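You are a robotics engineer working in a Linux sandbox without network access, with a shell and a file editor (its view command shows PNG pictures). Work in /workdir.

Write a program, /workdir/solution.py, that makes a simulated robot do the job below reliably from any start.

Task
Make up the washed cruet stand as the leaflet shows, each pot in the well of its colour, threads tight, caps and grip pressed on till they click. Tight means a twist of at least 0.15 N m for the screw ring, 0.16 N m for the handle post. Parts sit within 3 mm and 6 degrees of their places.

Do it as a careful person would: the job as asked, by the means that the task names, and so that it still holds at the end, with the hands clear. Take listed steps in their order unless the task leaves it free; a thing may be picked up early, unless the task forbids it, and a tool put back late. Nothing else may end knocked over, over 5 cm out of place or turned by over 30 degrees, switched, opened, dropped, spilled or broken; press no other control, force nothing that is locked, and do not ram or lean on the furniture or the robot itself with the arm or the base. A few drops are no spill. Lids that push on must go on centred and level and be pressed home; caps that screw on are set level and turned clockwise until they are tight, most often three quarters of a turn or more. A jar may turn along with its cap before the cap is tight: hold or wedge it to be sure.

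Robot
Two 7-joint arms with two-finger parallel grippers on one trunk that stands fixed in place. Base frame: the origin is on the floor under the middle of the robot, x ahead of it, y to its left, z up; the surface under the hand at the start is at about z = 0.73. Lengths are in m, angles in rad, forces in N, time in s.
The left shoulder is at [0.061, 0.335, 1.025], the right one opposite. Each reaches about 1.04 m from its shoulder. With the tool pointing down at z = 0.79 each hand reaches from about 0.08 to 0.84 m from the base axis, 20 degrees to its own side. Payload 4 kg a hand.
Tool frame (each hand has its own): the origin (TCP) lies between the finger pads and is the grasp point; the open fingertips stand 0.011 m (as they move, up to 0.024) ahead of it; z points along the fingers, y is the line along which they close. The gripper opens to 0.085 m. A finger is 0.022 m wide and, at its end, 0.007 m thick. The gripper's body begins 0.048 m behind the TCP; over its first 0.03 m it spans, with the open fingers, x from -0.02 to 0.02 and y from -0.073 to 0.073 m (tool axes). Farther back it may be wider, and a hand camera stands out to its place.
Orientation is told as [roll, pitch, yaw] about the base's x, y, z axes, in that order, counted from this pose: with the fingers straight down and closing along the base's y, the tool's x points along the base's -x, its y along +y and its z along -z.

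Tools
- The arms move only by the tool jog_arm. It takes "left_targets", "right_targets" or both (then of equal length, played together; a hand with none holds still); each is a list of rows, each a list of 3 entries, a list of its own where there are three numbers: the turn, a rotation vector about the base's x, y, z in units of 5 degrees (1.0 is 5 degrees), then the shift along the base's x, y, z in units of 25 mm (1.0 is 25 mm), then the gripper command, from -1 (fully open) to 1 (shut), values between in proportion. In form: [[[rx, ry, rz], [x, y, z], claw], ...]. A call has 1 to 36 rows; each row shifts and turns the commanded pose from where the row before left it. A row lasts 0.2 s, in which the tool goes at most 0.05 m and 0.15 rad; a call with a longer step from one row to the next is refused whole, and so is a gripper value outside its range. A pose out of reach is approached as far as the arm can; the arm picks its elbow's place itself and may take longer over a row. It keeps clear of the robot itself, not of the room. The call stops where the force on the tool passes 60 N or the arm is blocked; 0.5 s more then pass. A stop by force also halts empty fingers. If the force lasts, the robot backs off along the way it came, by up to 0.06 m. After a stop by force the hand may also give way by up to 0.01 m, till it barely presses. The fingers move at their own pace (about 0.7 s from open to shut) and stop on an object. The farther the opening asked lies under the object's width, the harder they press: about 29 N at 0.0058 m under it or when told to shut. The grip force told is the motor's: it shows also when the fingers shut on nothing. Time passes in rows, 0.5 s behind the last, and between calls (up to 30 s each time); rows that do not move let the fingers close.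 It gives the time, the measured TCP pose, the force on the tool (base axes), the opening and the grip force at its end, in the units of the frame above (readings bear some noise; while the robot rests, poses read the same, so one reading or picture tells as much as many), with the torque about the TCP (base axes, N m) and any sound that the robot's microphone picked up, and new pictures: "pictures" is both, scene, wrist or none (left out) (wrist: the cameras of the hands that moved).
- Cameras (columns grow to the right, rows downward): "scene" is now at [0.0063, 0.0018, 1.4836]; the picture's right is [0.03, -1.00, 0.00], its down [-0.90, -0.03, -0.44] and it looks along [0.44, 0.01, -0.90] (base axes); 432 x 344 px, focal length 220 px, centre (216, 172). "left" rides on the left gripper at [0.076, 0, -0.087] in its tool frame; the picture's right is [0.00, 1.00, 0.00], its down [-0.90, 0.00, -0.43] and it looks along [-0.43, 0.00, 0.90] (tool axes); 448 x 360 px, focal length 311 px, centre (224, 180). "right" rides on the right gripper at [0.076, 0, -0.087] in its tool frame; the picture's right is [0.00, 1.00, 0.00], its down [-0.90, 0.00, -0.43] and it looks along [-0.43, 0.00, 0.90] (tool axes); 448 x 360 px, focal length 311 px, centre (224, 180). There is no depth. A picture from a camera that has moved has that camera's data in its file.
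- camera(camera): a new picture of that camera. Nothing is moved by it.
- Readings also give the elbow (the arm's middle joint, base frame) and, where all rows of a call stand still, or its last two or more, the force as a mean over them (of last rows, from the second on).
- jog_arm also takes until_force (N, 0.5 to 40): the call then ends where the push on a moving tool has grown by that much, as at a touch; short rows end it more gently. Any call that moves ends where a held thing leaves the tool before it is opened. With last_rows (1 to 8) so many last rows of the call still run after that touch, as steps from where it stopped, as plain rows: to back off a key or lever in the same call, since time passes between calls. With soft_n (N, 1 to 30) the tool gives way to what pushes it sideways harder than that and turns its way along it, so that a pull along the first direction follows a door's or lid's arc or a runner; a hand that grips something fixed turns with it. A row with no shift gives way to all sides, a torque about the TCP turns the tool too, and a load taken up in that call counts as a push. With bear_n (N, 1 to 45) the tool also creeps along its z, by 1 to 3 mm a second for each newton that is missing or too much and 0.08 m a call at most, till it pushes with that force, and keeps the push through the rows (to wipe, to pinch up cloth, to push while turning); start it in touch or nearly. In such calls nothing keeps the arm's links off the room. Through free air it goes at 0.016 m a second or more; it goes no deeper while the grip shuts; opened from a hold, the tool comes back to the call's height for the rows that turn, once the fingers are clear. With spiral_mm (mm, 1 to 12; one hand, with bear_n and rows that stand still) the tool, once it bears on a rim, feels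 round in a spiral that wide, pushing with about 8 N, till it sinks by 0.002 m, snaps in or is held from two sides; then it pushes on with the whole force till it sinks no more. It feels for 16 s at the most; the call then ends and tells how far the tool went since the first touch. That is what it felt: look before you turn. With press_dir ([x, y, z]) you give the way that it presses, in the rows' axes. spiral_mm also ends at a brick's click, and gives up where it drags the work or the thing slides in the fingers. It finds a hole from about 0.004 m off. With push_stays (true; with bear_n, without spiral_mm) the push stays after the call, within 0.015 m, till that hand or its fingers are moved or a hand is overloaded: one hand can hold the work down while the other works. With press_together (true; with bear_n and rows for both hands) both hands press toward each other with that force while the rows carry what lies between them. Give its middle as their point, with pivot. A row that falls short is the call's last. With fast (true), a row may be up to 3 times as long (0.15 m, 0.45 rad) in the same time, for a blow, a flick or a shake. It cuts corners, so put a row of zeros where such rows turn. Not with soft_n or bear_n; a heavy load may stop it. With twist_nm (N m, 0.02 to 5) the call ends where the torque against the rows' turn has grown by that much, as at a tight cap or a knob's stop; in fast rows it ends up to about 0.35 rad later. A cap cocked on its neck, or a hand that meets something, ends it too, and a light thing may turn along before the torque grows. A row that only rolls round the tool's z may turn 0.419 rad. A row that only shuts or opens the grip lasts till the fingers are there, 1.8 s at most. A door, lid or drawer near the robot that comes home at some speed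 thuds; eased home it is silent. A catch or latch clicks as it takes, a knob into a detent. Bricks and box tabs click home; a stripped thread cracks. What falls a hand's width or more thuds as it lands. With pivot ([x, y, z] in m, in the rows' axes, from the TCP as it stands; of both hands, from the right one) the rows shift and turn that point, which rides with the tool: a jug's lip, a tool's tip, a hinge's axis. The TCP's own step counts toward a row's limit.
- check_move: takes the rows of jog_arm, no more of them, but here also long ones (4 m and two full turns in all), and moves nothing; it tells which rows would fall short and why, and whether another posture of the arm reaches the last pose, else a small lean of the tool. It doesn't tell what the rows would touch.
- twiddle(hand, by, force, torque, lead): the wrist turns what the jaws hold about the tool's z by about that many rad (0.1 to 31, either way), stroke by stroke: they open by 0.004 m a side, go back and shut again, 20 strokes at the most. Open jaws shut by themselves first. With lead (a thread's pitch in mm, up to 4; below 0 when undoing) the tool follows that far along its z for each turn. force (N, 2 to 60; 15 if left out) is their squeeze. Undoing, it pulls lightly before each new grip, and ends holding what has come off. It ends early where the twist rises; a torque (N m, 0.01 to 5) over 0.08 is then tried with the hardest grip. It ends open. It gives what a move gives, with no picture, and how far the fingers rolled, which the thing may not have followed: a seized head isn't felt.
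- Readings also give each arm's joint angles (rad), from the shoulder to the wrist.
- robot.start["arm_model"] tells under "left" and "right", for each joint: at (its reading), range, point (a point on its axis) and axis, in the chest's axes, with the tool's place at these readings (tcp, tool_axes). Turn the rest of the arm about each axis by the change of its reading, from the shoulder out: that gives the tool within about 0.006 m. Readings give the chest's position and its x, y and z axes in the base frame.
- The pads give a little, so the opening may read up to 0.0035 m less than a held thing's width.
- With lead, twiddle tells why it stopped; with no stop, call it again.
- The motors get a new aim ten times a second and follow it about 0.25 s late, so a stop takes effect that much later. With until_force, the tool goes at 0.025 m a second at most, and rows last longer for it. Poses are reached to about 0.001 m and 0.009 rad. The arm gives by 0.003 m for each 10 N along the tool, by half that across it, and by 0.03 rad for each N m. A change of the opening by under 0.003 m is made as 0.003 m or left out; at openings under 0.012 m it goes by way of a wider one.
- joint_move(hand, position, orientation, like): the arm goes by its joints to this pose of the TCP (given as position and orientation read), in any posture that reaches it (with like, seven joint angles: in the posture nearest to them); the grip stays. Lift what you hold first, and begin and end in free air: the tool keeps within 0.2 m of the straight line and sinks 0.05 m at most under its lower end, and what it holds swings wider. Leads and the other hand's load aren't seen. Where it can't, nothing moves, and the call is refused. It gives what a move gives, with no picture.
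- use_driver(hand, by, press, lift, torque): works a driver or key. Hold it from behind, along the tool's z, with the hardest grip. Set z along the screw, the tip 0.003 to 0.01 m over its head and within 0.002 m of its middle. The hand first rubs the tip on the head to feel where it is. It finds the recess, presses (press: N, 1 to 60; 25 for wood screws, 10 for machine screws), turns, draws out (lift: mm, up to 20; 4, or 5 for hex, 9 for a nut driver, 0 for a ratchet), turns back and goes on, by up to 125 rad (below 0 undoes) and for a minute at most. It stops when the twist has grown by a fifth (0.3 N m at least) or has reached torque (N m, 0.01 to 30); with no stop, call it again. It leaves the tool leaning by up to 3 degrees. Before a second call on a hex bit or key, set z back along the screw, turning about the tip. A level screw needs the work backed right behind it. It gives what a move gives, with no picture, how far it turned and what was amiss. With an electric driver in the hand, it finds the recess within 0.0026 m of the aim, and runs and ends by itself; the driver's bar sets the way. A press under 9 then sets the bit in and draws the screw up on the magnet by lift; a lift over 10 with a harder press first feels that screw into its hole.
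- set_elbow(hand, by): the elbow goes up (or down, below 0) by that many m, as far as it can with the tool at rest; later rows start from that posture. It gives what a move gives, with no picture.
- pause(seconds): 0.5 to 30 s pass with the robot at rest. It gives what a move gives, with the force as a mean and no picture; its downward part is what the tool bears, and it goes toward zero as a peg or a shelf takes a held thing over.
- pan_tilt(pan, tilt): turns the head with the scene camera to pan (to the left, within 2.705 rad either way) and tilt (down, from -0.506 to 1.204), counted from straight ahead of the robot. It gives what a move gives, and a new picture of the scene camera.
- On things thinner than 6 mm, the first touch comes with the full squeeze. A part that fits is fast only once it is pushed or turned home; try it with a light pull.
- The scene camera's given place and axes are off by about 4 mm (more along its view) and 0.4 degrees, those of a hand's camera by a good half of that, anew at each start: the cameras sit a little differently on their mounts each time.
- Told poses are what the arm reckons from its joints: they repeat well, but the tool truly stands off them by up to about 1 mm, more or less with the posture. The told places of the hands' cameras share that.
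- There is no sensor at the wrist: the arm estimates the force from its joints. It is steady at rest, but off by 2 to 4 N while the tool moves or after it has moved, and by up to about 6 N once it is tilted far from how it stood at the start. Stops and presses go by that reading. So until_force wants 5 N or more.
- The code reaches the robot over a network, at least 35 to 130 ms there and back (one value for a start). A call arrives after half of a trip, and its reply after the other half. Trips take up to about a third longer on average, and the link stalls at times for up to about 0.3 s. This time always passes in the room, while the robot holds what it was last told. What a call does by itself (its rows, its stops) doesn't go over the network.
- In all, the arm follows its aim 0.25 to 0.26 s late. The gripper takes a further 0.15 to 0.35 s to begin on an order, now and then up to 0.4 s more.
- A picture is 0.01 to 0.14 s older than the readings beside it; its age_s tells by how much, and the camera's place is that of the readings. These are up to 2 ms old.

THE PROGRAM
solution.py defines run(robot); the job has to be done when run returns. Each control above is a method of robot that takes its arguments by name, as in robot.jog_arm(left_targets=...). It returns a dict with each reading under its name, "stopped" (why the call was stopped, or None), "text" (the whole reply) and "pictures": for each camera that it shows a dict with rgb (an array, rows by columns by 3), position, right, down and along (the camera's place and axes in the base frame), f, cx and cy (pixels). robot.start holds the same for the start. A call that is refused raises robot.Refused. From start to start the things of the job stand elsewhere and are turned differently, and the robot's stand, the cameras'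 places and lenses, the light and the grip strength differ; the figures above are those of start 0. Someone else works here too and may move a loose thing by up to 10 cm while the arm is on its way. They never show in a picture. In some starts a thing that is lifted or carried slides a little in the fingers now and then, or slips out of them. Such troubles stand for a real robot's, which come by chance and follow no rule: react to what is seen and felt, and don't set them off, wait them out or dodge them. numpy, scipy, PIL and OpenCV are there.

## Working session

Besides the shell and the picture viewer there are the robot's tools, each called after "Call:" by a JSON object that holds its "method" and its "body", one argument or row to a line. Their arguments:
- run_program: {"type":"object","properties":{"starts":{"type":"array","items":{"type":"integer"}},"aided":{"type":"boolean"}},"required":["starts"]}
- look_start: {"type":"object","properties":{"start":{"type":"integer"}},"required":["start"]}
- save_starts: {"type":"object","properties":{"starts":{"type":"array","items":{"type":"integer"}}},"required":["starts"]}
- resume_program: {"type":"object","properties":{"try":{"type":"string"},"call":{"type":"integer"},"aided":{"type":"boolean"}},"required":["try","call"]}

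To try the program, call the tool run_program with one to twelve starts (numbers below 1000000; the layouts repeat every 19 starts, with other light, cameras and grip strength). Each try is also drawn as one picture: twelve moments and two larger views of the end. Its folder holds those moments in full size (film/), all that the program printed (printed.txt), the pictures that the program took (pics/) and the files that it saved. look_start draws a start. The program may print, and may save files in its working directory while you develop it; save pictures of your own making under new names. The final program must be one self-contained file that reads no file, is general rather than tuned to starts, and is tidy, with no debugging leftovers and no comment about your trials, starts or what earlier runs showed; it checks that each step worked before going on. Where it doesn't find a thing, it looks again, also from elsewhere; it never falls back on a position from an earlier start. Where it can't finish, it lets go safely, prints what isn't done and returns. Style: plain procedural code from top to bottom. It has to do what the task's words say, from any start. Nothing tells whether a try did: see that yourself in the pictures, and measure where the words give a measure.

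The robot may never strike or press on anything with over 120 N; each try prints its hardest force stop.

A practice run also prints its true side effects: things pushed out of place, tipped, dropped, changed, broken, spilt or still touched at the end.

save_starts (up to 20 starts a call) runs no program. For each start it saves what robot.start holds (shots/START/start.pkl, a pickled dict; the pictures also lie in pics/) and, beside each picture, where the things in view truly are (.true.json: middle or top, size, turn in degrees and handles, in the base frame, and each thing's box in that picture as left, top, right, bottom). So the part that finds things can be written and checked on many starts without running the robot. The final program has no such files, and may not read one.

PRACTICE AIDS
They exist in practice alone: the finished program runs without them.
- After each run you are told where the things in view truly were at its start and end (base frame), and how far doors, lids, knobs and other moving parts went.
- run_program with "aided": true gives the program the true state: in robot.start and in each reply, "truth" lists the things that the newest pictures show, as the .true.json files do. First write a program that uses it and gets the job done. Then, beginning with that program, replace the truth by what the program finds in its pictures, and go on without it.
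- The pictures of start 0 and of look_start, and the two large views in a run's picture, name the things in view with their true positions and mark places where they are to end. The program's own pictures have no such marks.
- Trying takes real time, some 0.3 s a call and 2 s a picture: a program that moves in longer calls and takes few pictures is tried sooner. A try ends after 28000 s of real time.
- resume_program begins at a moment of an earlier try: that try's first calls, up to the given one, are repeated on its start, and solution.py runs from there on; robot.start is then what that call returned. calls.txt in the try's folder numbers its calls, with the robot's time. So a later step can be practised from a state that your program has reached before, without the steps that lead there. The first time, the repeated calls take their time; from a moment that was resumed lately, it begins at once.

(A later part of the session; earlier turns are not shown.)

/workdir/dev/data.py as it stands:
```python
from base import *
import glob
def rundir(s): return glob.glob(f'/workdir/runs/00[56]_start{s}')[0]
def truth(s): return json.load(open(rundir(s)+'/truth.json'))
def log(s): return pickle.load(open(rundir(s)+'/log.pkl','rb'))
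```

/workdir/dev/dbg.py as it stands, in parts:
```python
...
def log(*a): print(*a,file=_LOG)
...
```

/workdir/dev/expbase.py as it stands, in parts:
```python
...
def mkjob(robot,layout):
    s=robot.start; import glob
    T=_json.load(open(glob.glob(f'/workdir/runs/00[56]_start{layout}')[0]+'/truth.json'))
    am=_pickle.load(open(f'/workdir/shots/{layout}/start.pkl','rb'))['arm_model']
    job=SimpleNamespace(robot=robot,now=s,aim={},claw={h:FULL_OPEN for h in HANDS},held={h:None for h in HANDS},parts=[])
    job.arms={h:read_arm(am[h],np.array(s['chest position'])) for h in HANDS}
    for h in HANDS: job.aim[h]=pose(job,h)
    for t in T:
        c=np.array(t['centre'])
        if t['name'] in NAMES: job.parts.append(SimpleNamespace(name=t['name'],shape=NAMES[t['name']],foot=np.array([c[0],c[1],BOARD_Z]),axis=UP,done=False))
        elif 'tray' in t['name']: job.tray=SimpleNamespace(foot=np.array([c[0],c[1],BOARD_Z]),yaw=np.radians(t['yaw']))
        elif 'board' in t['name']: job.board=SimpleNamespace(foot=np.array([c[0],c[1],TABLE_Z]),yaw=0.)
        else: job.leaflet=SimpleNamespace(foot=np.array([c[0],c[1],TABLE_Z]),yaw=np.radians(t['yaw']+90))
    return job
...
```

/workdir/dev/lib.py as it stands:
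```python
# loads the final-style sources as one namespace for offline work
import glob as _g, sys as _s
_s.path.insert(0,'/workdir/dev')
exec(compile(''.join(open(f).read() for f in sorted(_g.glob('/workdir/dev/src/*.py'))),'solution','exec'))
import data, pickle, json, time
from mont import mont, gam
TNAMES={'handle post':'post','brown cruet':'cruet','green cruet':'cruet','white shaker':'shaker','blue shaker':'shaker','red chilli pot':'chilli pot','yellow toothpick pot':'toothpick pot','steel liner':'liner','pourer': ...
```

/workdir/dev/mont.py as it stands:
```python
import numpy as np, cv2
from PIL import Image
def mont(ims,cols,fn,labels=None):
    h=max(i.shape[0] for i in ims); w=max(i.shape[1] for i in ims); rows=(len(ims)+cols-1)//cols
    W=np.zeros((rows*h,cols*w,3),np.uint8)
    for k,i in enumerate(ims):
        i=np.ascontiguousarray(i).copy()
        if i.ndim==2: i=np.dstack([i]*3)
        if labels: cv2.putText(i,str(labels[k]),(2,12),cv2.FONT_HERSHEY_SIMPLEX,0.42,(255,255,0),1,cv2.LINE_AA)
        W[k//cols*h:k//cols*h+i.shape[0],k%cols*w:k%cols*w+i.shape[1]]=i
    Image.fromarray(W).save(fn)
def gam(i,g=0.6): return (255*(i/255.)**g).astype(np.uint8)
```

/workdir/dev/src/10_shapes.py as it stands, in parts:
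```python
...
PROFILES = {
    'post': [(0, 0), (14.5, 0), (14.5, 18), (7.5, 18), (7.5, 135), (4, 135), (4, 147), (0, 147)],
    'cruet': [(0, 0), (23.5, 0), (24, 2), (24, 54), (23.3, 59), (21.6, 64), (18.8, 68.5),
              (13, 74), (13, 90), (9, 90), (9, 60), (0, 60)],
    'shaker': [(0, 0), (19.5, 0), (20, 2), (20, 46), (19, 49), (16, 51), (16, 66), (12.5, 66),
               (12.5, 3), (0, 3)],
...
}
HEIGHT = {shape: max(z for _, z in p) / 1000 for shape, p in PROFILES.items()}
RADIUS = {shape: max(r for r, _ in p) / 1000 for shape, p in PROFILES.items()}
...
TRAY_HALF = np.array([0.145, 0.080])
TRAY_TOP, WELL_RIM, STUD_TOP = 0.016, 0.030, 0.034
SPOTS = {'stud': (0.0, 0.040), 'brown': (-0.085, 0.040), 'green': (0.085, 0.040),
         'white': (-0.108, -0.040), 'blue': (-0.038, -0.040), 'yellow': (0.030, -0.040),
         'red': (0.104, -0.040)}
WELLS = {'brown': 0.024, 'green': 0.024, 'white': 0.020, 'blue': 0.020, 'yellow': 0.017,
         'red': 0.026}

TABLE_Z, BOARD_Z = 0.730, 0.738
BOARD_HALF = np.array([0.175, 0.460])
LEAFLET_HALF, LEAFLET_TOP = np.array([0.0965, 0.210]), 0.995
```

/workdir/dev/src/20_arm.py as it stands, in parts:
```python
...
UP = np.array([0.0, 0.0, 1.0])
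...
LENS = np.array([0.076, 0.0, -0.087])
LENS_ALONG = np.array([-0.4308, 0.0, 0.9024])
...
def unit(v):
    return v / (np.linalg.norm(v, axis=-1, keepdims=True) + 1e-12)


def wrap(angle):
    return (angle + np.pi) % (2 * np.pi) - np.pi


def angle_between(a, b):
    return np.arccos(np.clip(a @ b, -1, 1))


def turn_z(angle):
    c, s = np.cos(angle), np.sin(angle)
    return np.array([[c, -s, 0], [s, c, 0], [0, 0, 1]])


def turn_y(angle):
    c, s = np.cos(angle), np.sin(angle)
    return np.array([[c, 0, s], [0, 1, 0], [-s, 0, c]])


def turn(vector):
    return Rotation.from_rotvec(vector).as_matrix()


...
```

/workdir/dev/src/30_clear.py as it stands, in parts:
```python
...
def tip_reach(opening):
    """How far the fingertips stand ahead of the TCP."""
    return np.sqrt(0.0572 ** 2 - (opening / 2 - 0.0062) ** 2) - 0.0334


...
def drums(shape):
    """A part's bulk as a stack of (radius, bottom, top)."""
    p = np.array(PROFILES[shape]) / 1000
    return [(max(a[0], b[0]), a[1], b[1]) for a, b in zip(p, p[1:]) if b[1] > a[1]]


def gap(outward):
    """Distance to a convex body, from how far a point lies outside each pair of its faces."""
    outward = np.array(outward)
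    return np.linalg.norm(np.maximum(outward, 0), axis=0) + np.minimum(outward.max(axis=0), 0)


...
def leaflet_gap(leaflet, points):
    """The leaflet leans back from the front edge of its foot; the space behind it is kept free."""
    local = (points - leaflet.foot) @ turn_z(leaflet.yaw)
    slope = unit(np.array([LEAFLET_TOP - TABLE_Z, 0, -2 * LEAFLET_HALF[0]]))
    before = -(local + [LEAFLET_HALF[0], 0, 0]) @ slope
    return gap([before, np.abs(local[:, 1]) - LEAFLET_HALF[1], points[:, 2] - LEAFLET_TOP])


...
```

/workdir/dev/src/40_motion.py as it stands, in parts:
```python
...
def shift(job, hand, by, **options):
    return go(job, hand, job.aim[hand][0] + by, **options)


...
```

View /workdir/view/a.png

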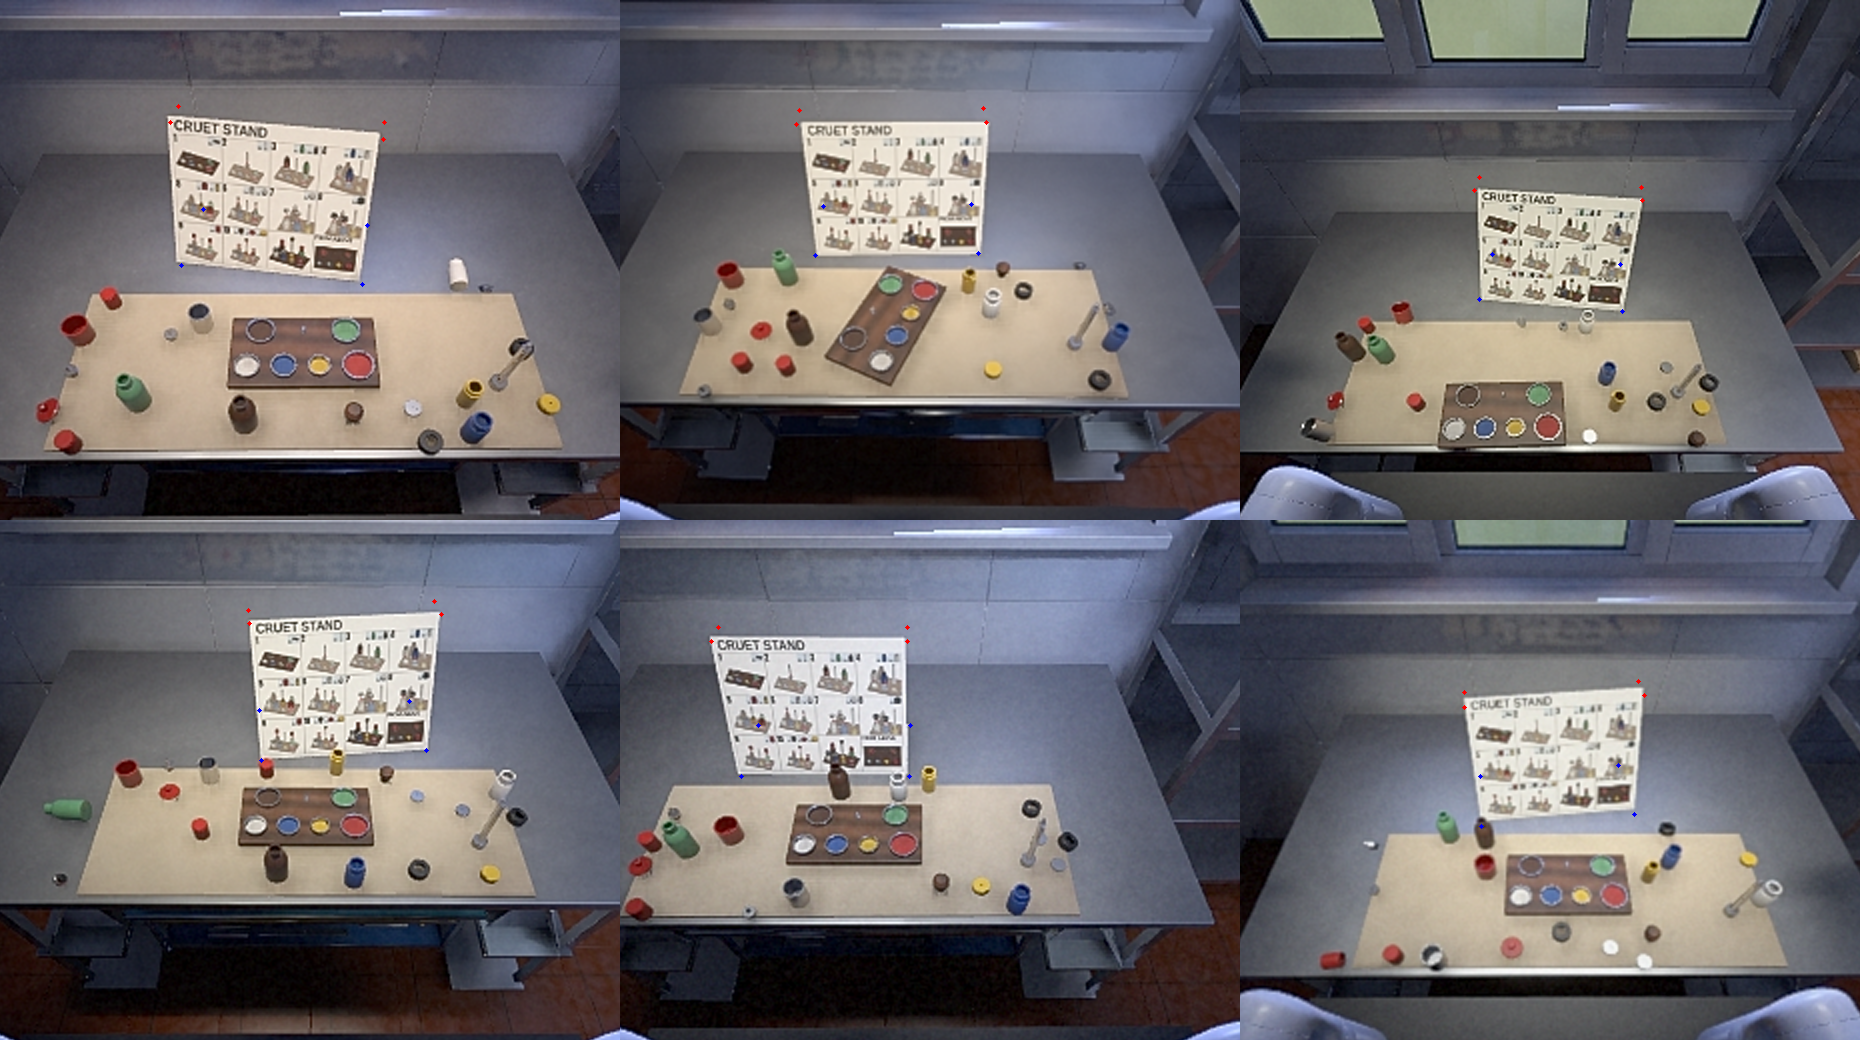

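```bash
cd /workdir; cat dev/tray1.py | head -60; rm -f view/*.png; python3 - <<'E'
import sys; sys.path.insert(0,'/workdir/dev')
from mont import *
import pickle
f=open('/workdir/runs/009_start8/pics.pkl','rb'); L=[]
while True:
    try: L.append(pickle.load(f))
    except EOFError: break
sel=[x for x in L if x['n'] in (10,25,49,72,99,109,137,163,233,261,276,290)]
mont([gam(x['pic']['rgb'],0.7)[::-1,::-1] for x in sel],4,'/workdir/view/a.png',[x['n'] for x in sel])
E
```

```text
from vis0 import *; from data import *
from scipy.optimize import least_squares
np.set_printoptions(precision=2,suppress=True,linewidth=200)
V=[]
for si,s in enumerate((8,5)):
    for l in pickle.load(open(f'runs/008_start{s}/log.pkl','rb')):
        v=mkview(l['pic']); v['ci']=si*2+(l['cam']=='right'); v['si']=si; v['p0']=v['p'].copy(); v['R0']=v['R'].copy(); V.append(v)
T0=np.array([[0.42,-0.01,np.radians(-90)],[0.557,0.078,np.radians(-25)]])
g0=np.array([-85,42,28, 85,42,28, -108,-37,24, -38,-37,24, 29,-37,21, 102,-37,30, 14,28,25,3.2, 0,42,3.5,34],float)
th=np.arange(60)*2*np.pi/60; cs=np.c_[np.cos(th),np.sin(th),0*th]; tn=np.c_[-np.sin(th),np.cos(th),0*th]
def model(g):
    X=[];T=[];K=[]
    for i in range(6):
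        x,y,r=g[3*i:3*i+3]
        X+=[cs*r+[x,y,g[19]],cs*(r-g[21])+[x,y,g[20]]]; T+=[tn,tn]; K+=[0]*60+[1]*60
    X.append(cs[::4]*g[24]+[g[22],g[23],g[25]]); T.append(tn[::4]); K+=[2]*15
    s=np.linspace(-.93,.93,40)
    for sg in(1,-1):
        X+=[np.c_[s*145,0*s+sg*80,0*s+g[18]],np.c_[0*s+sg*145,s*80,0*s+g[18]]]; T+=[np.tile([-sg,0,0],(40,1)),np.tile([0,sg,0],(40,1))]; K+=[3]*80
    return np.vstack(X)/1000,np.vstack(T).astype(float),np.array(K)
def unpack(z):
    g=z[:26]; P=T0+z[26:32].reshape(2,3)*[1e-3,1e-3,1e-3]; C=z[32:56].reshape(4,6)*1e-3; D=z[56:].reshape(-1,3)*1e-3
    for v,d in zip(V,D):
        c=C[v['ci']]; v['p']=v['p0']+v['R0'].T@c[:3]+d; v['R']=Rot.from_rotvec(c[3:]).as_matrix()@v['R0']
    X,T,K=model(g); out=[]
    for p in P:
        Q=Rot.from_rotvec([0,0,p[2]]).as_matrix(); out.append((X@Q.T+[p[0],p[1],0.738],T@Q.T))
    return out,K
z=np.r_[g0,np.zeros(6+24+3*len(V))]
for it,reach in enumerate((7,6,5,4,4,3,3,3,2,2,2,1.5,1.5,1.2,1.2)):
    W,K=unpack(z); M=[]
    for v in V:
        X,T=W[v['si']]; u,n,w=measure(v,X,T,reach)
        out=np.cross(T,[0,0,1]); e=unit(v['p']-X); facing=(out*e).sum(1)
        use=np.where(K==3,facing<-0.05,np.where(K==1,facing<0.15,True))
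        
        r=((project(v,X)-u)*n).sum(1); M.append((u,n,w*use/np.sqrt(1+(r/reach*1.5)**2)))
    def res(z):
        W,_=unpack(z); r=[((project(v,W[v['si']][0])-u)*n).sum(1)[w>0.2]*w[w>0.2] for v,(u,n,w) in zip(V,M)]
        return np.concatenate(r+[z[26:32]/[1,1,8,1,1,8]*4,z[32:56]/np.tile([3,3,3,5,5,5],4)*4,z[56:]/0.3*4,(z[:26]-g0)/(0.2 if it<3 else 2)])
    o=least_squares(res,z,max_nfev=3); z=o.x
print('wells',z[:18].reshape(6,3)); print('plate,rim,innerz,dr',z[18:22],'stud',z[22:26]); print('tray',z[26:32]); print('cams',z[32:56].reshape(4,6)); print('perview rms',z[56:].reshape(-1,3).std(0),'res',np.median(abs(o.fun)))
W,K=unpack(z); v=V[9]; mont([draw(v,[W[0][0]],(20,20,440,300),3)],1,'view/a.png')
ims=[]
for v in (V[3],V[9]):
  for x,y,r in((30,-40,17),(-38,-40,20),(104,-40,26)):
    Q=Rot.from_rotvec([0,0,T0[0,2]+z[28]*1e-3]).as_matrix(); o=np.array([*(T0[0,:2]+z[26:28]*1e-3),0.738])
    pts=[((cs*rr+[x,y,zz])/1000)@Q.T+o for rr,zz in((r+4.4,30),(r+0.8,26.5),(r+0.8,16))]
    u=project(v,pts[0]).mean(0); ims.append(draw(v,pts,(u[0]-50,u[1]-50,u[0]+50,u[1]+50),4))
mont(ims,3,'view/a.png')
```

View /workdir/view/a.png

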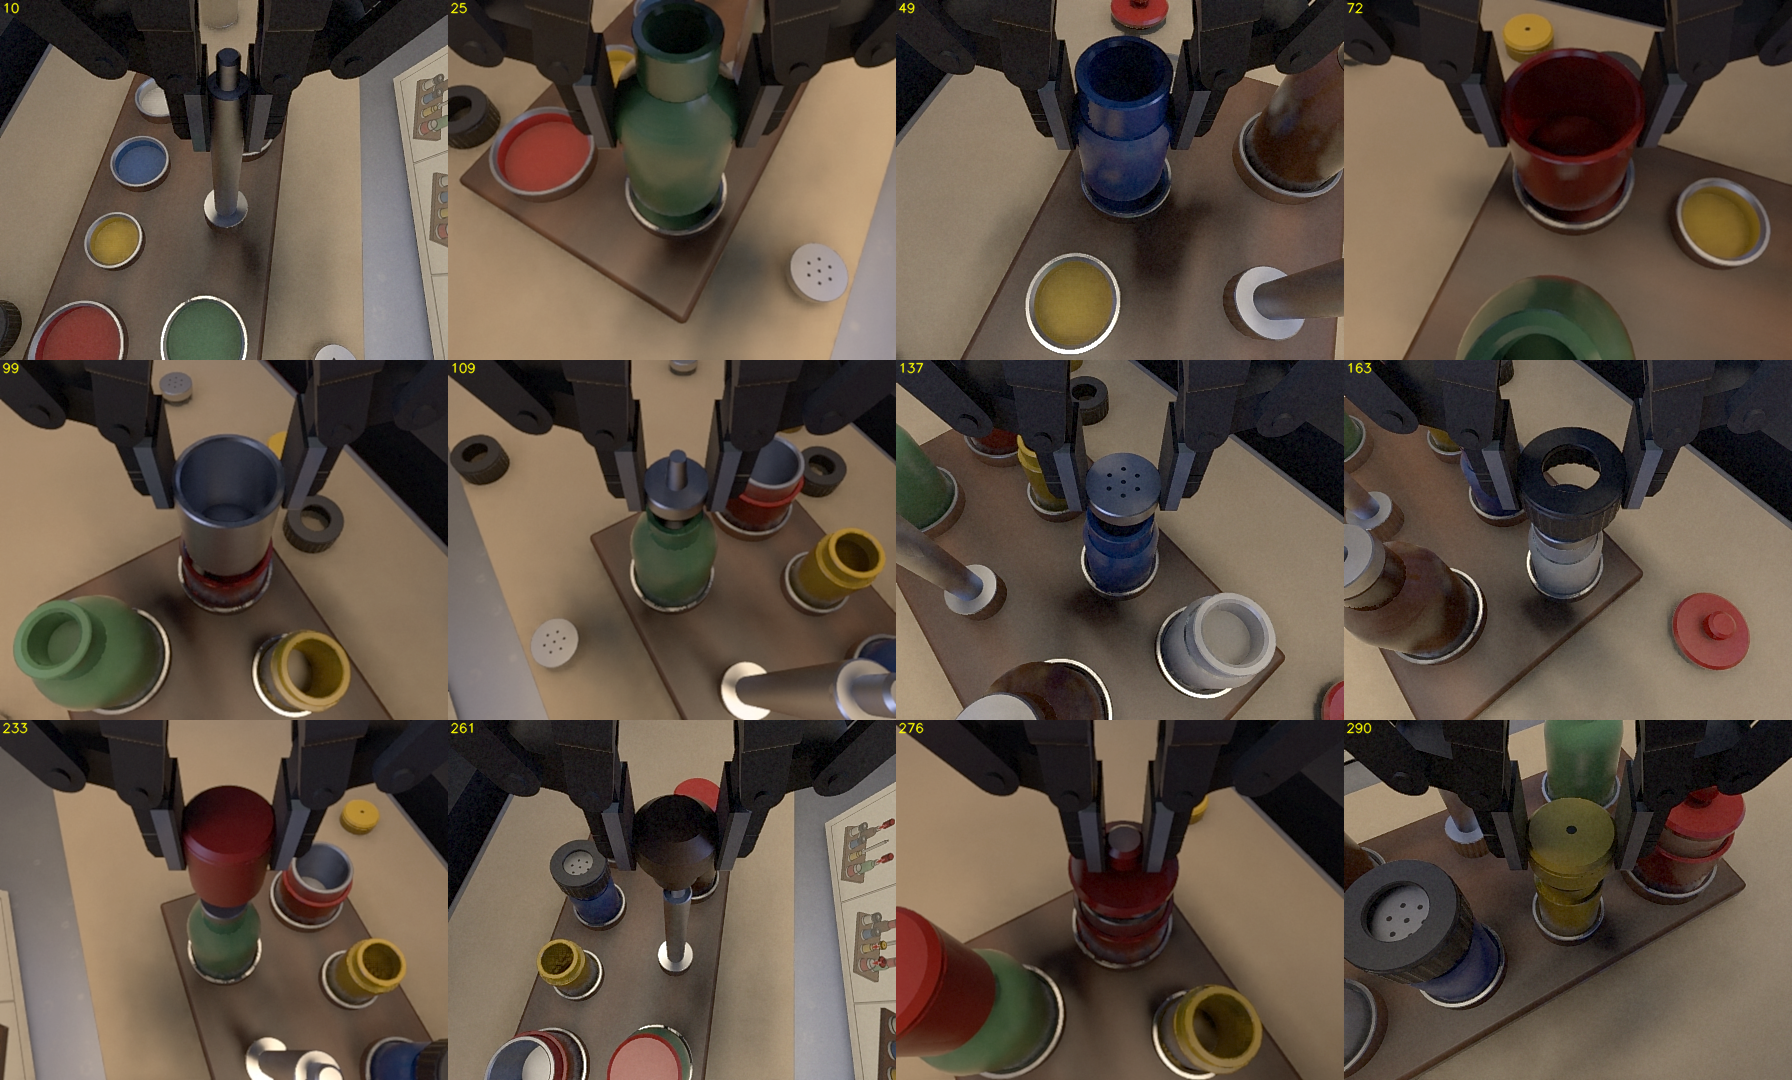

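```bash
cd /workdir; python3 - <<'E'
import re
p='/workdir/dev/src/10_shapes.py'; s=open(p).read()
s=s.replace("""TABLE_Z, BOARD_Z = 0.730, 0.738
BOARD_HALF = np.array([0.175, 0.460])
LEAFLET_HALF, LEAFLET_TOP = np.array([0.0965, 0.210]), 0.995
""","""TABLE_Z, BOARD_Z = 0.730, 0.738
BOARD_HALF = np.array([0.175, 0.460])
# The leaflet's face, from the middle of its lower edge: half its width, how far it leans back.
LEAFLET_HALF, LEAFLET_LEAN, LEAFLET_HEIGHT = 0.210, 0.145, 0.265

# Colours against the board's: mean and spread of log red/green, blue/green and brightness.
COLOURS = {
    'red': ((0.95, 0.13, -0.90), (0.30, 0.15, 0.50)),
    'yellow': ((0.11, -0.72, -0.50), (0.08, 0.22, 0.40)),
    'green': ((-0.40, -0.12, -0.75), (0.09, 0.12, 0.40)),
    'blue': ((-0.35, 0.64, -0.95), (0.10, 0.13, 0.35)),
    'brown': ((0.22, -0.02, -1.10), (0.09, 0.11, 0.35)),
    'black': ((-0.08, 0.18, -1.20), (0.08, 0.13, 0.35)),
    'white': ((-0.08, 0.16, -0.20), (0.08, 0.12, 0.30)),
    'steel': ((-0.09, 0.17, -0.35), (0.09, 0.15, 0.50)),
}

# The leaflet's steps in their order: shape, colour, spot on the tray, and the height of the
# part's foot over the board once it is home.
STEPS = [
    ('post', 'steel', 'stud', 0.018),
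    ('cruet', 'green', 'green', 0.018), ('cruet', 'brown', 'brown', 0.018),
    ('shaker', 'blue', 'blue', 0.018), ('shaker', 'white', 'white', 0.018),
    ('chilli pot', 'red', 'red', 0.018), ('toothpick pot', 'yellow', 'yellow', 0.018),
    ('liner', 'steel', 'red', 0.023),
    ('pourer', 'steel', 'green', 0.098), ('pourer', 'steel', 'brown', 0.098),
    ('sifter', 'steel', 'blue', 0.077), ('sifter', 'steel', 'white', 0.077),
    ('ring', 'black', 'blue', 0.075), ('ring', 'black', 'white', 0.075),
    ('dust cap', 'red', 'green', 0.098), ('dust cap', 'red', 'brown', 0.098),
    ('grip', 'brown', 'stud', 0.153), ('lid', 'red', 'red', 0.068),
    ('cap', 'yellow', 'yellow', 0.068),
]
""")
s=s.replace("""HEIGHT = {shape""","""WELLS = {'brown': 24, 'green': 24, 'white': 20, 'blue': 20, 'yellow': 17, 'red': 26}
PROFILES.update({spot: [(r + 4.4, 16), (r + 4.4, 30), (r + 2.6, 30), (r + 0.8, 26.5), (r + 0.8, 18),
                        (0, 18)] for spot, r in WELLS.items()},
                stud=[(3, 16), (3, 34), (0, 34)])
HEIGHT = {shape""")
s=s.replace("""WELLS = {'brown': 0.024, 'green': 0.024, 'white': 0.020, 'blue': 0.020, 'yellow': 0.017,
         'red': 0.026}
""","")
open(p,'w').write(s)
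p='/workdir/dev/src/30_clear.py'; s=open(p).read()
s=s.replace("""    slope = unit(np.array([LEAFLET_TOP - TABLE_Z, 0, -2 * LEAFLET_HALF[0]]))
    before = -(local + [LEAFLET_HALF[0], 0, 0]) @ slope
    return gap([before, np.abs(local[:, 1]) - LEAFLET_HALF[1], points[:, 2] - LEAFLET_TOP])
""","""    before = local @ unit(np.array([-LEAFLET_HEIGHT, 0, LEAFLET_LEAN]))
    return gap([before, np.abs(local[:, 1]) - LEAFLET_HALF, local[:, 2] - LEAFLET_HEIGHT])
""").replace("leans back from the front edge of its foot","leans back from its lower edge")
open(p,'w').write(s)
E
cat > dev/src/50_edges.py <<'E'

# ---------------------------------------------------------------------------------------------
# Laying models on pictures. A model's edges are arrays (points, tangents, weights).
# ---------------------------------------------------------------------------------------------

def make_view(picture, camera, opening=None):
    """Prepares a picture: the direction and strength of its edges, and where the fingers are."""
    image = cv2.GaussianBlur(picture['rgb'].astype(np.float32), (0, 0), 0.9)
    gx, gy = cv2.Sobel(image, -1, 1, 0) / 8, cv2.Sobel(image, -1, 0, 1) / 8
    xx, yy, xy = (gx * gx).sum(axis=2), (gy * gy).sum(axis=2), (gx * gy).sum(axis=2)
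    free = np.zeros(xx.shape, np.float32)
    free[2:-2, 2:-2] = 1
    centre = np.array([picture['cx'], picture['cy']]) - 0.5
    if opening is not None:
        axes = np.array([(0, 1, 0), (-LENS_ALONG[2], 0, LENS_ALONG[0]), LENS_ALONG])
        for block in finger_blocks(opening):
            q = (block - LENS) @ axes.T
            blot(free, centre + picture['f'] * q[:, :2] / q[:, 2:], 3)
    energy = xx + yy + 12 + 3 * np.median((xx + yy)[free > 0])
    field = np.dstack([(xx - yy) / energy, 2 * xy / energy, np.ones_like(free)]) * free[..., None]
    told = np.array(picture['position']), np.array([picture[k] for k in ('right', 'down', 'along')])
    return SimpleNamespace(camera=camera, image=image, field=field, free=free, told=told,
                           soft=cv2.GaussianBlur(field, (0, 0), 1.3), eye=told[0], axes=told[1],
                           f=picture['f'], centre=centre, board=None)


def finger_blocks(opening):
    """Corners of the blocks that the fingers fill in their camera's picture (tool frame)."""
    half, tip = opening / 2, tip_reach(opening)
    pad = [(x, half + y, tip - z) for x in (-0.011, 0.011)
           for y, z in ((0, 0), (0.0075, 0), (0.014, 0.009), (0.015, 0.04), (0, 0.038))]
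    link = [(x, half + y, tip - z) for x in (-0.018, 0.018)
            for y, z in ((0.002, 0.04), (0.012, 0.03), (0.035, 0.042), (0.05, 0.065),
                         (-0.002 - half / 4, 0.07))]
    return [np.array(block) * [1, side, 1] for block in (pad, link) for side in (1, -1)]


def blot(mask, pixels, margin):
    """Clears the hull of some pixels, and a margin round it."""
    hull = cv2.convexHull(np.round(np.clip(pixels, -5000, 5000)).astype(np.int32))
    cv2.fillConvexPoly(mask, hull, 0)
    cv2.polylines(mask, [hull], True, 0, 2 * margin)


def remount(view, mount):
    """Corrects a view by its camera's shift and turn on the mount (in the camera's axes)."""
    view.eye = view.told[0] + mount[:3] @ view.told[1]
    view.axes = turn(mount[3:]).T @ view.told[1]


def project(view, points):
    q = (points - view.eye) @ view.axes.T
    return view.centre + view.f * q[..., :2] / np.maximum(q[..., 2:], 0.01)


def sample(image, pixels):
    """An image's values at an array of pixels; 0 outside it."""
    grid = np.asarray(pixels, np.float32).reshape(len(pixels), -1, 2)
    values = cv2.remap(image, grid, None, cv2.INTER_LINEAR)
    return values.reshape(pixels.shape[:-1] + image.shape[2:])


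@lru_cache(maxsize=None)
def solid(shape):
    """A profile filled in at 4 pixels to the mm, a little shrunk."""
    filled = np.zeros((700, 160), np.uint8)
    cv2.fillPoly(filled, [np.round(np.array(PROFILES[shape]) * 4).astype(np.int32) + [0, 8]], 1)
    return cv2.erode(filled, np.ones((3, 3)), borderType=cv2.BORDER_REPLICATE)


@lru_cache(maxsize=None)
def outline(shape, polar, distance):
    """A shape's edges in its own frame, as seen from an eye in its x-z plane."""
    profile = np.array(PROFILES[shape], float)
    eye = 1000 * (HEIGHT[shape] / 2 * UP + distance * turn_y(polar) @ UP)
    sides = np.diff(profile, axis=0)
    lengths, sides = np.hypot(*sides.T), unit(sides)
    marks = []
    for (r, z), before, after in zip(profile[1:], sides, sides[1:]):
        a = np.linspace(0, 2 * np.pi, max(8, int(np.pi * r)), endpoint=False)
        faces = [dz * (eye[0] * np.cos(a) - r) - dr * (eye[2] - z) > 0
                 for dr, dz in (before, after)]
        rim = (faces[0] != faces[1]) & (before[0] * after[1] > before[1] * after[0])
        crease = faces[0] & faces[1] & (before @ after < 0.8)
        marks += [(r, z, t, -np.sin(t), np.cos(t), 0, w)
                  for t, w in zip(a, rim + 0.6 * crease) if w > 0]
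    for (r, z), (dr, dz), length in zip(profile, sides, lengths):
        if dz > 0.05 and abs(dz * r + dr * (eye[2] - z)) < dz * eye[0]:
            a = np.arccos((dz * r + dr * (eye[2] - z)) / (dz * eye[0]))
            marks += [(r + dr * s, z + dz * s, t, dr * np.cos(t), dr * np.sin(t), dz, 1)
                      for t in (a, -a) for s in np.arange(1, length, 2)]
    marks = np.array(marks)
    r, z, a = marks[:, :3].T
    points, tangents = np.c_[r * np.cos(a), r * np.sin(a), z], marks[:, 3:6]
    sight = unit(eye - points)
    rays = points[:, None] + sight[:, None] * np.arange(1.0, 80, 1.5)[:, None]
    inside = sample(solid(shape), 4 * np.dstack([np.hypot(rays[..., 0], rays[..., 1]),
                                                 rays[..., 2] + 2]))
    weights = marks[:, 6] * np.linalg.norm(np.cross(sight, tangents), axis=1)
    shows = ~inside.any(axis=1)
    return points[shows] / 1000, tangents[shows], weights[shows]


def round_edges(thing, view):
    to_eye = view.eye - thing.foot - thing.axis * HEIGHT[thing.shape] / 2
    x = unit(to_eye - thing.axis * (thing.axis @ to_eye) + 1e-7)
    frame = np.array([x, np.cross(thing.axis, x), thing.axis])
    polar = (np.floor(angle_between(unit(to_eye), thing.axis) / 0.06) + 0.5) * 0.06
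    distance = 1.5 ** np.round(np.log(np.linalg.norm(to_eye)) / np.log(1.5))
    points, tangents, weights = outline(thing.shape, min(polar, 3.1), distance)
    return thing.foot + points @ frame, tangents @ frame, weights


def joined(edges):
    return tuple(np.concatenate(arrays) for arrays in zip(*edges))


def frame_edges(corners, slab, spacing):
    """The sides of a closed frame, given by its corners about a slab's foot."""
    corners = slab.foot + np.array(corners) @ turn_z(slab.yaw).T
    edges = []
    for a, b in zip(corners, np.roll(corners, -1, axis=0)):
        points = np.linspace(a, b, int(np.linalg.norm(b - a) / spacing) + 2)[1:-1]
        edges.append((points, np.tile(unit(b - a), (len(points), 1)), np.ones(len(points))))
    return joined(edges)


def unhidden(edges, view, things):
    """Those of the edges that none of the things stands in front of."""
    points = edges[0]
    shows = sample(view.free, project(view, points)) > 0.9
    for thing in things:
        start, way = points - thing.foot, view.eye - points
        height, rise = start @ thing.axis, way @ thing.axis + 1e-9
        start, way = start - np.outer(height, thing.axis), way - np.outer(rise, thing.axis)
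        nearest = -(start * way).sum(axis=1) / ((way * way).sum(axis=1) + 1e-12)
        for r, lo, hi in drums(thing.shape):
            ends = np.clip(np.sort([(lo - height) / rise, (hi - height) / rise], axis=0), 0.015, 1)
            passing = start + way * np.clip(nearest, *ends)[:, None]
            shows &= (ends[0] == ends[1]) | ((passing ** 2).sum(axis=1) > (r + 0.001) ** 2)
    return tuple(a[shows] for a in edges)


def normals(view, points, tangents):
    """Pixels of edge points, the edges' normals there, and those in the edge field's terms."""
    pixels = project(view, points)
    t = unit(project(view, points + 1e-4 * tangents) - pixels)
    n = np.c_[t[:, 1], -t[:, 0]]
    return pixels, n, np.c_[n[:, 0] ** 2 - n[:, 1] ** 2, 2 * n[:, 0] * n[:, 1]]


def scan(view, edges, shifts):
    """How well the edges match the picture at each of many shifts."""
    points, tangents, weights = edges
    pattern = np.c_[normals(view, points, tangents)[2], np.full(len(points), -0.25)]
    q = ((points - view.eye) @ view.axes.T).astype(np.float32)
    s = (shifts @ view.axes.T).astype(np.float32)
    scale = np.float32(view.f) / np.maximum(s[:, 2:] + q[:, 2], np.float32(0.01))
    u, v = [(s[:, k:k + 1] + q[:, k]) * scale + np.float32(view.centre[k]) for k in (0, 1)]
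    found = cv2.remap(view.soft, u, v, cv2.INTER_NEAREST).reshape(len(shifts), -1)
    return found @ (pattern * weights[:, None]).astype(np.float32).ravel()


def grid(half_x, half_y, step):
    x, y = [step * np.arange(-int(h / step), int(h / step) + 1) for h in (half_x, half_y)]
    return np.array([(a, b, 0) for a in x for b in y])


def edge_offsets(view, points, tangents, reach):
    """Looks across each edge point for the picture's edge. Gives how many pixels off it lies,
    how clear it is, and how the point's pixel goes across the edge per metre of shift."""
    pixels, n, pattern = normals(view, points, tangents)
    steps = np.arange(-reach - 1, reach + 1.1, 0.5)
    line = pixels[:, None] + n[:, None] * steps[:, None]
    values = sample(view.image, line)
    slope = np.linalg.norm(values[:, 2:] - values[:, :-2], axis=2)
    clear = np.maximum(0, (sample(view.field, line[:, 2:-2])[..., :2] * pattern[:, None]).sum(2))
    a, b, c = slope[:, :-2], slope[:, 1:-1], slope[:, 2:]
    clear *= (b >= a) & (b > c)
    offsets = steps[2:-2] + 0.25 * np.clip((a - c) / np.minimum(a - 2 * b + c, -1e-6), -1, 1)
    best = np.arange(len(points)), np.argmax(
        clear * b ** 0.3 * np.exp(-(steps[2:-2] / reach) ** 2), axis=1)
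    q = (points - view.eye) @ view.axes.T
    pull = np.c_[n, -(n * q[:, :2]).sum(axis=1) / q[:, 2]] @ view.axes * view.f / q[:, 2:]
    return offsets[best], clear[best], pull


def robust_step(rows, offsets, weights, spread, sofar, reach):
    """One step of a fit that keeps near its start by the given spreads and heeds no outliers."""
    step = np.zeros(len(spread))
    for softness in (reach, reach / 2, reach / 3):
        w = weights / (1 + ((offsets - rows @ step) / softness) ** 2) / 2
        step = np.linalg.solve(rows.T @ (rows * w[:, None]) + np.diag(spread ** -2.0),
                               rows.T @ (w * offsets) - sofar / spread ** 2)
    return step


def align(sights, pivot, spread, reaches):
    """The shift and the turn about the pivot that lay edges on their pictures; sights are pairs
    of a view and edges. Also gives each view's share of edges matched, and their weight."""
    move, spread = np.zeros(6), np.array(spread) + 1e-7
    sights = [(view, edges) for view, edges in sights if len(edges[0]) > 3]
    if not sights:
        return move, np.zeros(0), np.zeros(0)
    for reach in reaches + (None,):
        R, found = turn(move[3:]), []
        for view, (points, tangents, weights) in sights:
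            arms = (points - pivot) @ R.T
            offsets, clear, pull = edge_offsets(view, pivot + move[:3] + arms, tangents @ R.T,
                                                reach or 2)
            found.append((np.c_[pull, np.cross(arms, pull)], offsets, clear * weights))
        if reach:
            move += robust_step(*joined(found), spread, move, reach)
    totals = np.array([edges[2].sum() for _, edges in sights])
    matched = [clear @ np.exp(-(offsets / 1.4) ** 2) for _, offsets, clear in found]
    return move, matched / totals, totals
E
cat > dev/src/55_find.py <<'E'

# ---------------------------------------------------------------------------------------------
# Finding the board, the leaflet and the tray
# ---------------------------------------------------------------------------------------------

def rectangle(half, z):
    return [(sx * half[0], sy * half[1], z) for sx, sy in ((1, 1), (-1, 1), (-1, -1), (1, -1))]


def board_edges(board, view):
    return frame_edges(rectangle(BOARD_HALF, BOARD_Z - TABLE_Z), board, 0.015)


def leaflet_corners():
    return [(LEAFLET_LEAN * k, side * LEAFLET_HALF, LEAFLET_HEIGHT * k)
            for k, side in ((0, 1), (0, -1), (1, -1), (1, 1))]


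def leaflet_edges(leaflet, view):
    return frame_edges(leaflet_corners(), leaflet, 0.012)


def on_tray(tray, spot, height=0.0):
    return tray.foot + turn_z(tray.yaw) @ np.array([*SPOTS[spot], height])


def tray_edges(tray, view):
    """The rims of the wells, and the plate's upper edges where they stand out from the board."""
    plate = frame_edges(rectangle(TRAY_HALF, TRAY_TOP), tray, 0.004)
    away = (np.cross(plate[1], UP) * (view.eye - plate[0])).sum(axis=1) < 0
    rims = [round_edges(SimpleNamespace(shape=spot, foot=on_tray(tray, spot), axis=UP), view)
            for spot in SPOTS]
    points, tangents, weights = joined(rims)
    top = points[:, 2] > tray.foot[2] + WELL_RIM - 0.001
    return joined([tuple(a[away] for a in plate), (points[top], tangents[top], weights[top])])


def thinned(edges, count):
    every = max(1, len(edges[0]) // count)
    return edges[0][::every], edges[1][::every], every * edges[2][::every]


def search_slab(views, edges_of, middle, shifts, yaws):
    """The place and yaw at which a flat thing's edges match the views best."""
    best = None
    for yaw in yaws:
        slab = SimpleNamespace(foot=middle, yaw=yaw)
        scores = sum(scan(view, thinned(edges_of(slab, view), 120), shifts) for view in views)
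        if best is None or scores.max() > best[0]:
            best = scores.max(), SimpleNamespace(foot=middle + shifts[scores.argmax()], yaw=yaw)
    return best[1]


def fit_slab(slab, views, edges_of, things=(), reaches=(4, 3, 2, 2)):
    """Refines a flat thing's place and yaw; gives the share of its edges that are matched."""
    sights = [(view, unhidden(edges_of(slab, view), view, things)) for view in views]
    move, shares, totals = align(sights, slab.foot, [0.01, 0.01, 0, 0, 0, 0.05], reaches)
    slab.foot, slab.yaw = slab.foot + move[:3], slab.yaw + move[5]
    return shares @ totals / max(totals.sum(), 100)


def find_furniture(job, view):
    """Board, leaflet and tray in the head's picture; gives whether all three showed."""
    job.board = search_slab([view], board_edges, np.array([0.52, 0.03, TABLE_Z]),
                            grid(0.25, 0.4, 0.006), np.linspace(-0.12, 0.12, 9))
    job.leaflet = search_slab([view], leaflet_edges, job.board.foot + [0.25, 0, 0],
                              grid(0.12, 0.3, 0.006), np.linspace(-0.4, 0.4, 21))
    job.tray = search_slab([view], tray_edges, np.array([*job.board.foot[:2], BOARD_Z]),
                           grid(0.15, 0.33, 0.006), np.arange(80) * np.pi / 40)
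    return [fit_slab(job.board, [view], board_edges), fit_slab(job.leaflet, [view], leaflet_edges),
            fit_slab(job.tray, [view], tray_edges)]
E
cat > dev/t_furn.py <<'E'
from lib import *
for s in range(19):
    T=data.truth(s); L=data.log(s); job=SimpleNamespace(); t0=time.time()
    v=make_view(L[0]['pic'],'scene'); q=find_furniture(job,v)
    g=lambda n:[t for t in T if n in t['name']][0]
    b,l,t=g('board'),g('leaf'),g('tray'); ly=np.radians(l['yaw']+90); lf=np.array(l['centre'])+turn_z(ly)@[-.0965,0,0]
    print(s,np.round(q,2),'board',np.round((job.board.foot-b['centre'])[:2]*1000),round(np.degrees(job.board.yaw),1),'leaf',np.round((job.leaflet.foot-lf)[:2]*1000),round(np.degrees(job.leaflet.yaw-ly),1),'tray',np.round((job.tray.foot-t['centre'])[:2]*1000),round(np.degrees(wrap(job.tray.yaw-np.radians(t['yaw']))),1),'%.1fs'%(time.time()-t0))
E
python3 dev/t_furn.py
```

```text
0 [0.71 0.82 0.73] board [1. 7.] 0.6 leaf [11.  7.] 0.6 tray [1. 7.] 0.3 0.9s
1 [0.58 0.44 0.6 ] board [ -26. -246.] -0.0 leaf [ -27. -115.] -0.4 tray [-14.   5.] 1.0 0.8s
2 [0.55 0.95 0.67] board [-6. -0.] -1.0 leaf [ 1. -3.] -0.0 tray [-4. -2.] 0.8 0.8s
3 [0.73 0.76 0.68] board [5. 6.] -0.2 leaf [15.  1.] -0.4 tray [4. 4.] -0.1 0.8s
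4 [0.77 0.94 0.69] board [-0.  5.] 0.1 leaf [5. 5.] 0.7 tray [-2.  3.] -0.3 0.8s
5 [0.66 0.95 0.69] board [-6. -2.] -0.7 leaf [-1. -5.] -0.6 tray [-6. -4.] -0.5 0.8s
6 [0.78 0.91 0.71] board [-5. -2.] -0.7 leaf [ 4. -3.] -0.6 tray [-4. -2.] -0.2 0.8s
7 [0.75 0.96 0.68] board [3. 2.] -0.4 leaf [8. 0.] -1.0 tray [ 2. -1.] -0.3 0.8s
8 [0.68 0.93 0.68] board [-8. -1.] -0.2 leaf [-7.  3.] -0.1 tray [-9.  2.] -0.2 0.7s
9 [0.56 0.94 0.69] board [-14.   0.] 0.2 leaf [ 1. -3.] 0.0 tray [-1. -7.] -0.0 0.8s
10 [0.76 0.95 0.67] board [-1. -6.] 0.5 leaf [ 7. -3.] 0.2 tray [-1. -4.] 0.7 0.7s
11 [0.76 0.92 0.71] board [0. 2.] -0.2 leaf [4. 1.] -0.5 tray [-5.  0.] -0.4 0.7s
12 [0.58 0.71 0.69] board [10. -2.] -0.6 leaf [24.  3.] -0.9 tray [11. -1.] -0.5 0.7s
13 [0.78 0.88 0.7 ] board [-3. 12.] 0.3 leaf [ 4. 13.] -0.0 tray [-3. 12.] -0.1 0.7s
14 [0.55 0.95 0.69] board [-13.   7.] 0.2 leaf [ 7. 11.] 0.1 tray [ 1. 10.] 0.6 0.7s
15 [0.68 0.95 0.7 ] board [ 1. -8.] -0.5 leaf [ 4. -4.] -0.3 tray [-1. -5.] -0.3 0.7s
16 [0.69 0.82 0.66] board [-3.  5.] -0.2 leaf [9. 7.] 0.3 tray [-2.  4.] 0.5 0.8s
17 [0.72 0.87 0.69] board [-1.  8.] -0.4 leaf [7. 8.] -0.8 tray [-1.  7.] -0.3 0.8s
18 [0.72 0.82 0.68] board [13.  0.] 0.1 leaf [22.  2.] -0.7 tray [11.  0.] -0.1 0.8s
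```

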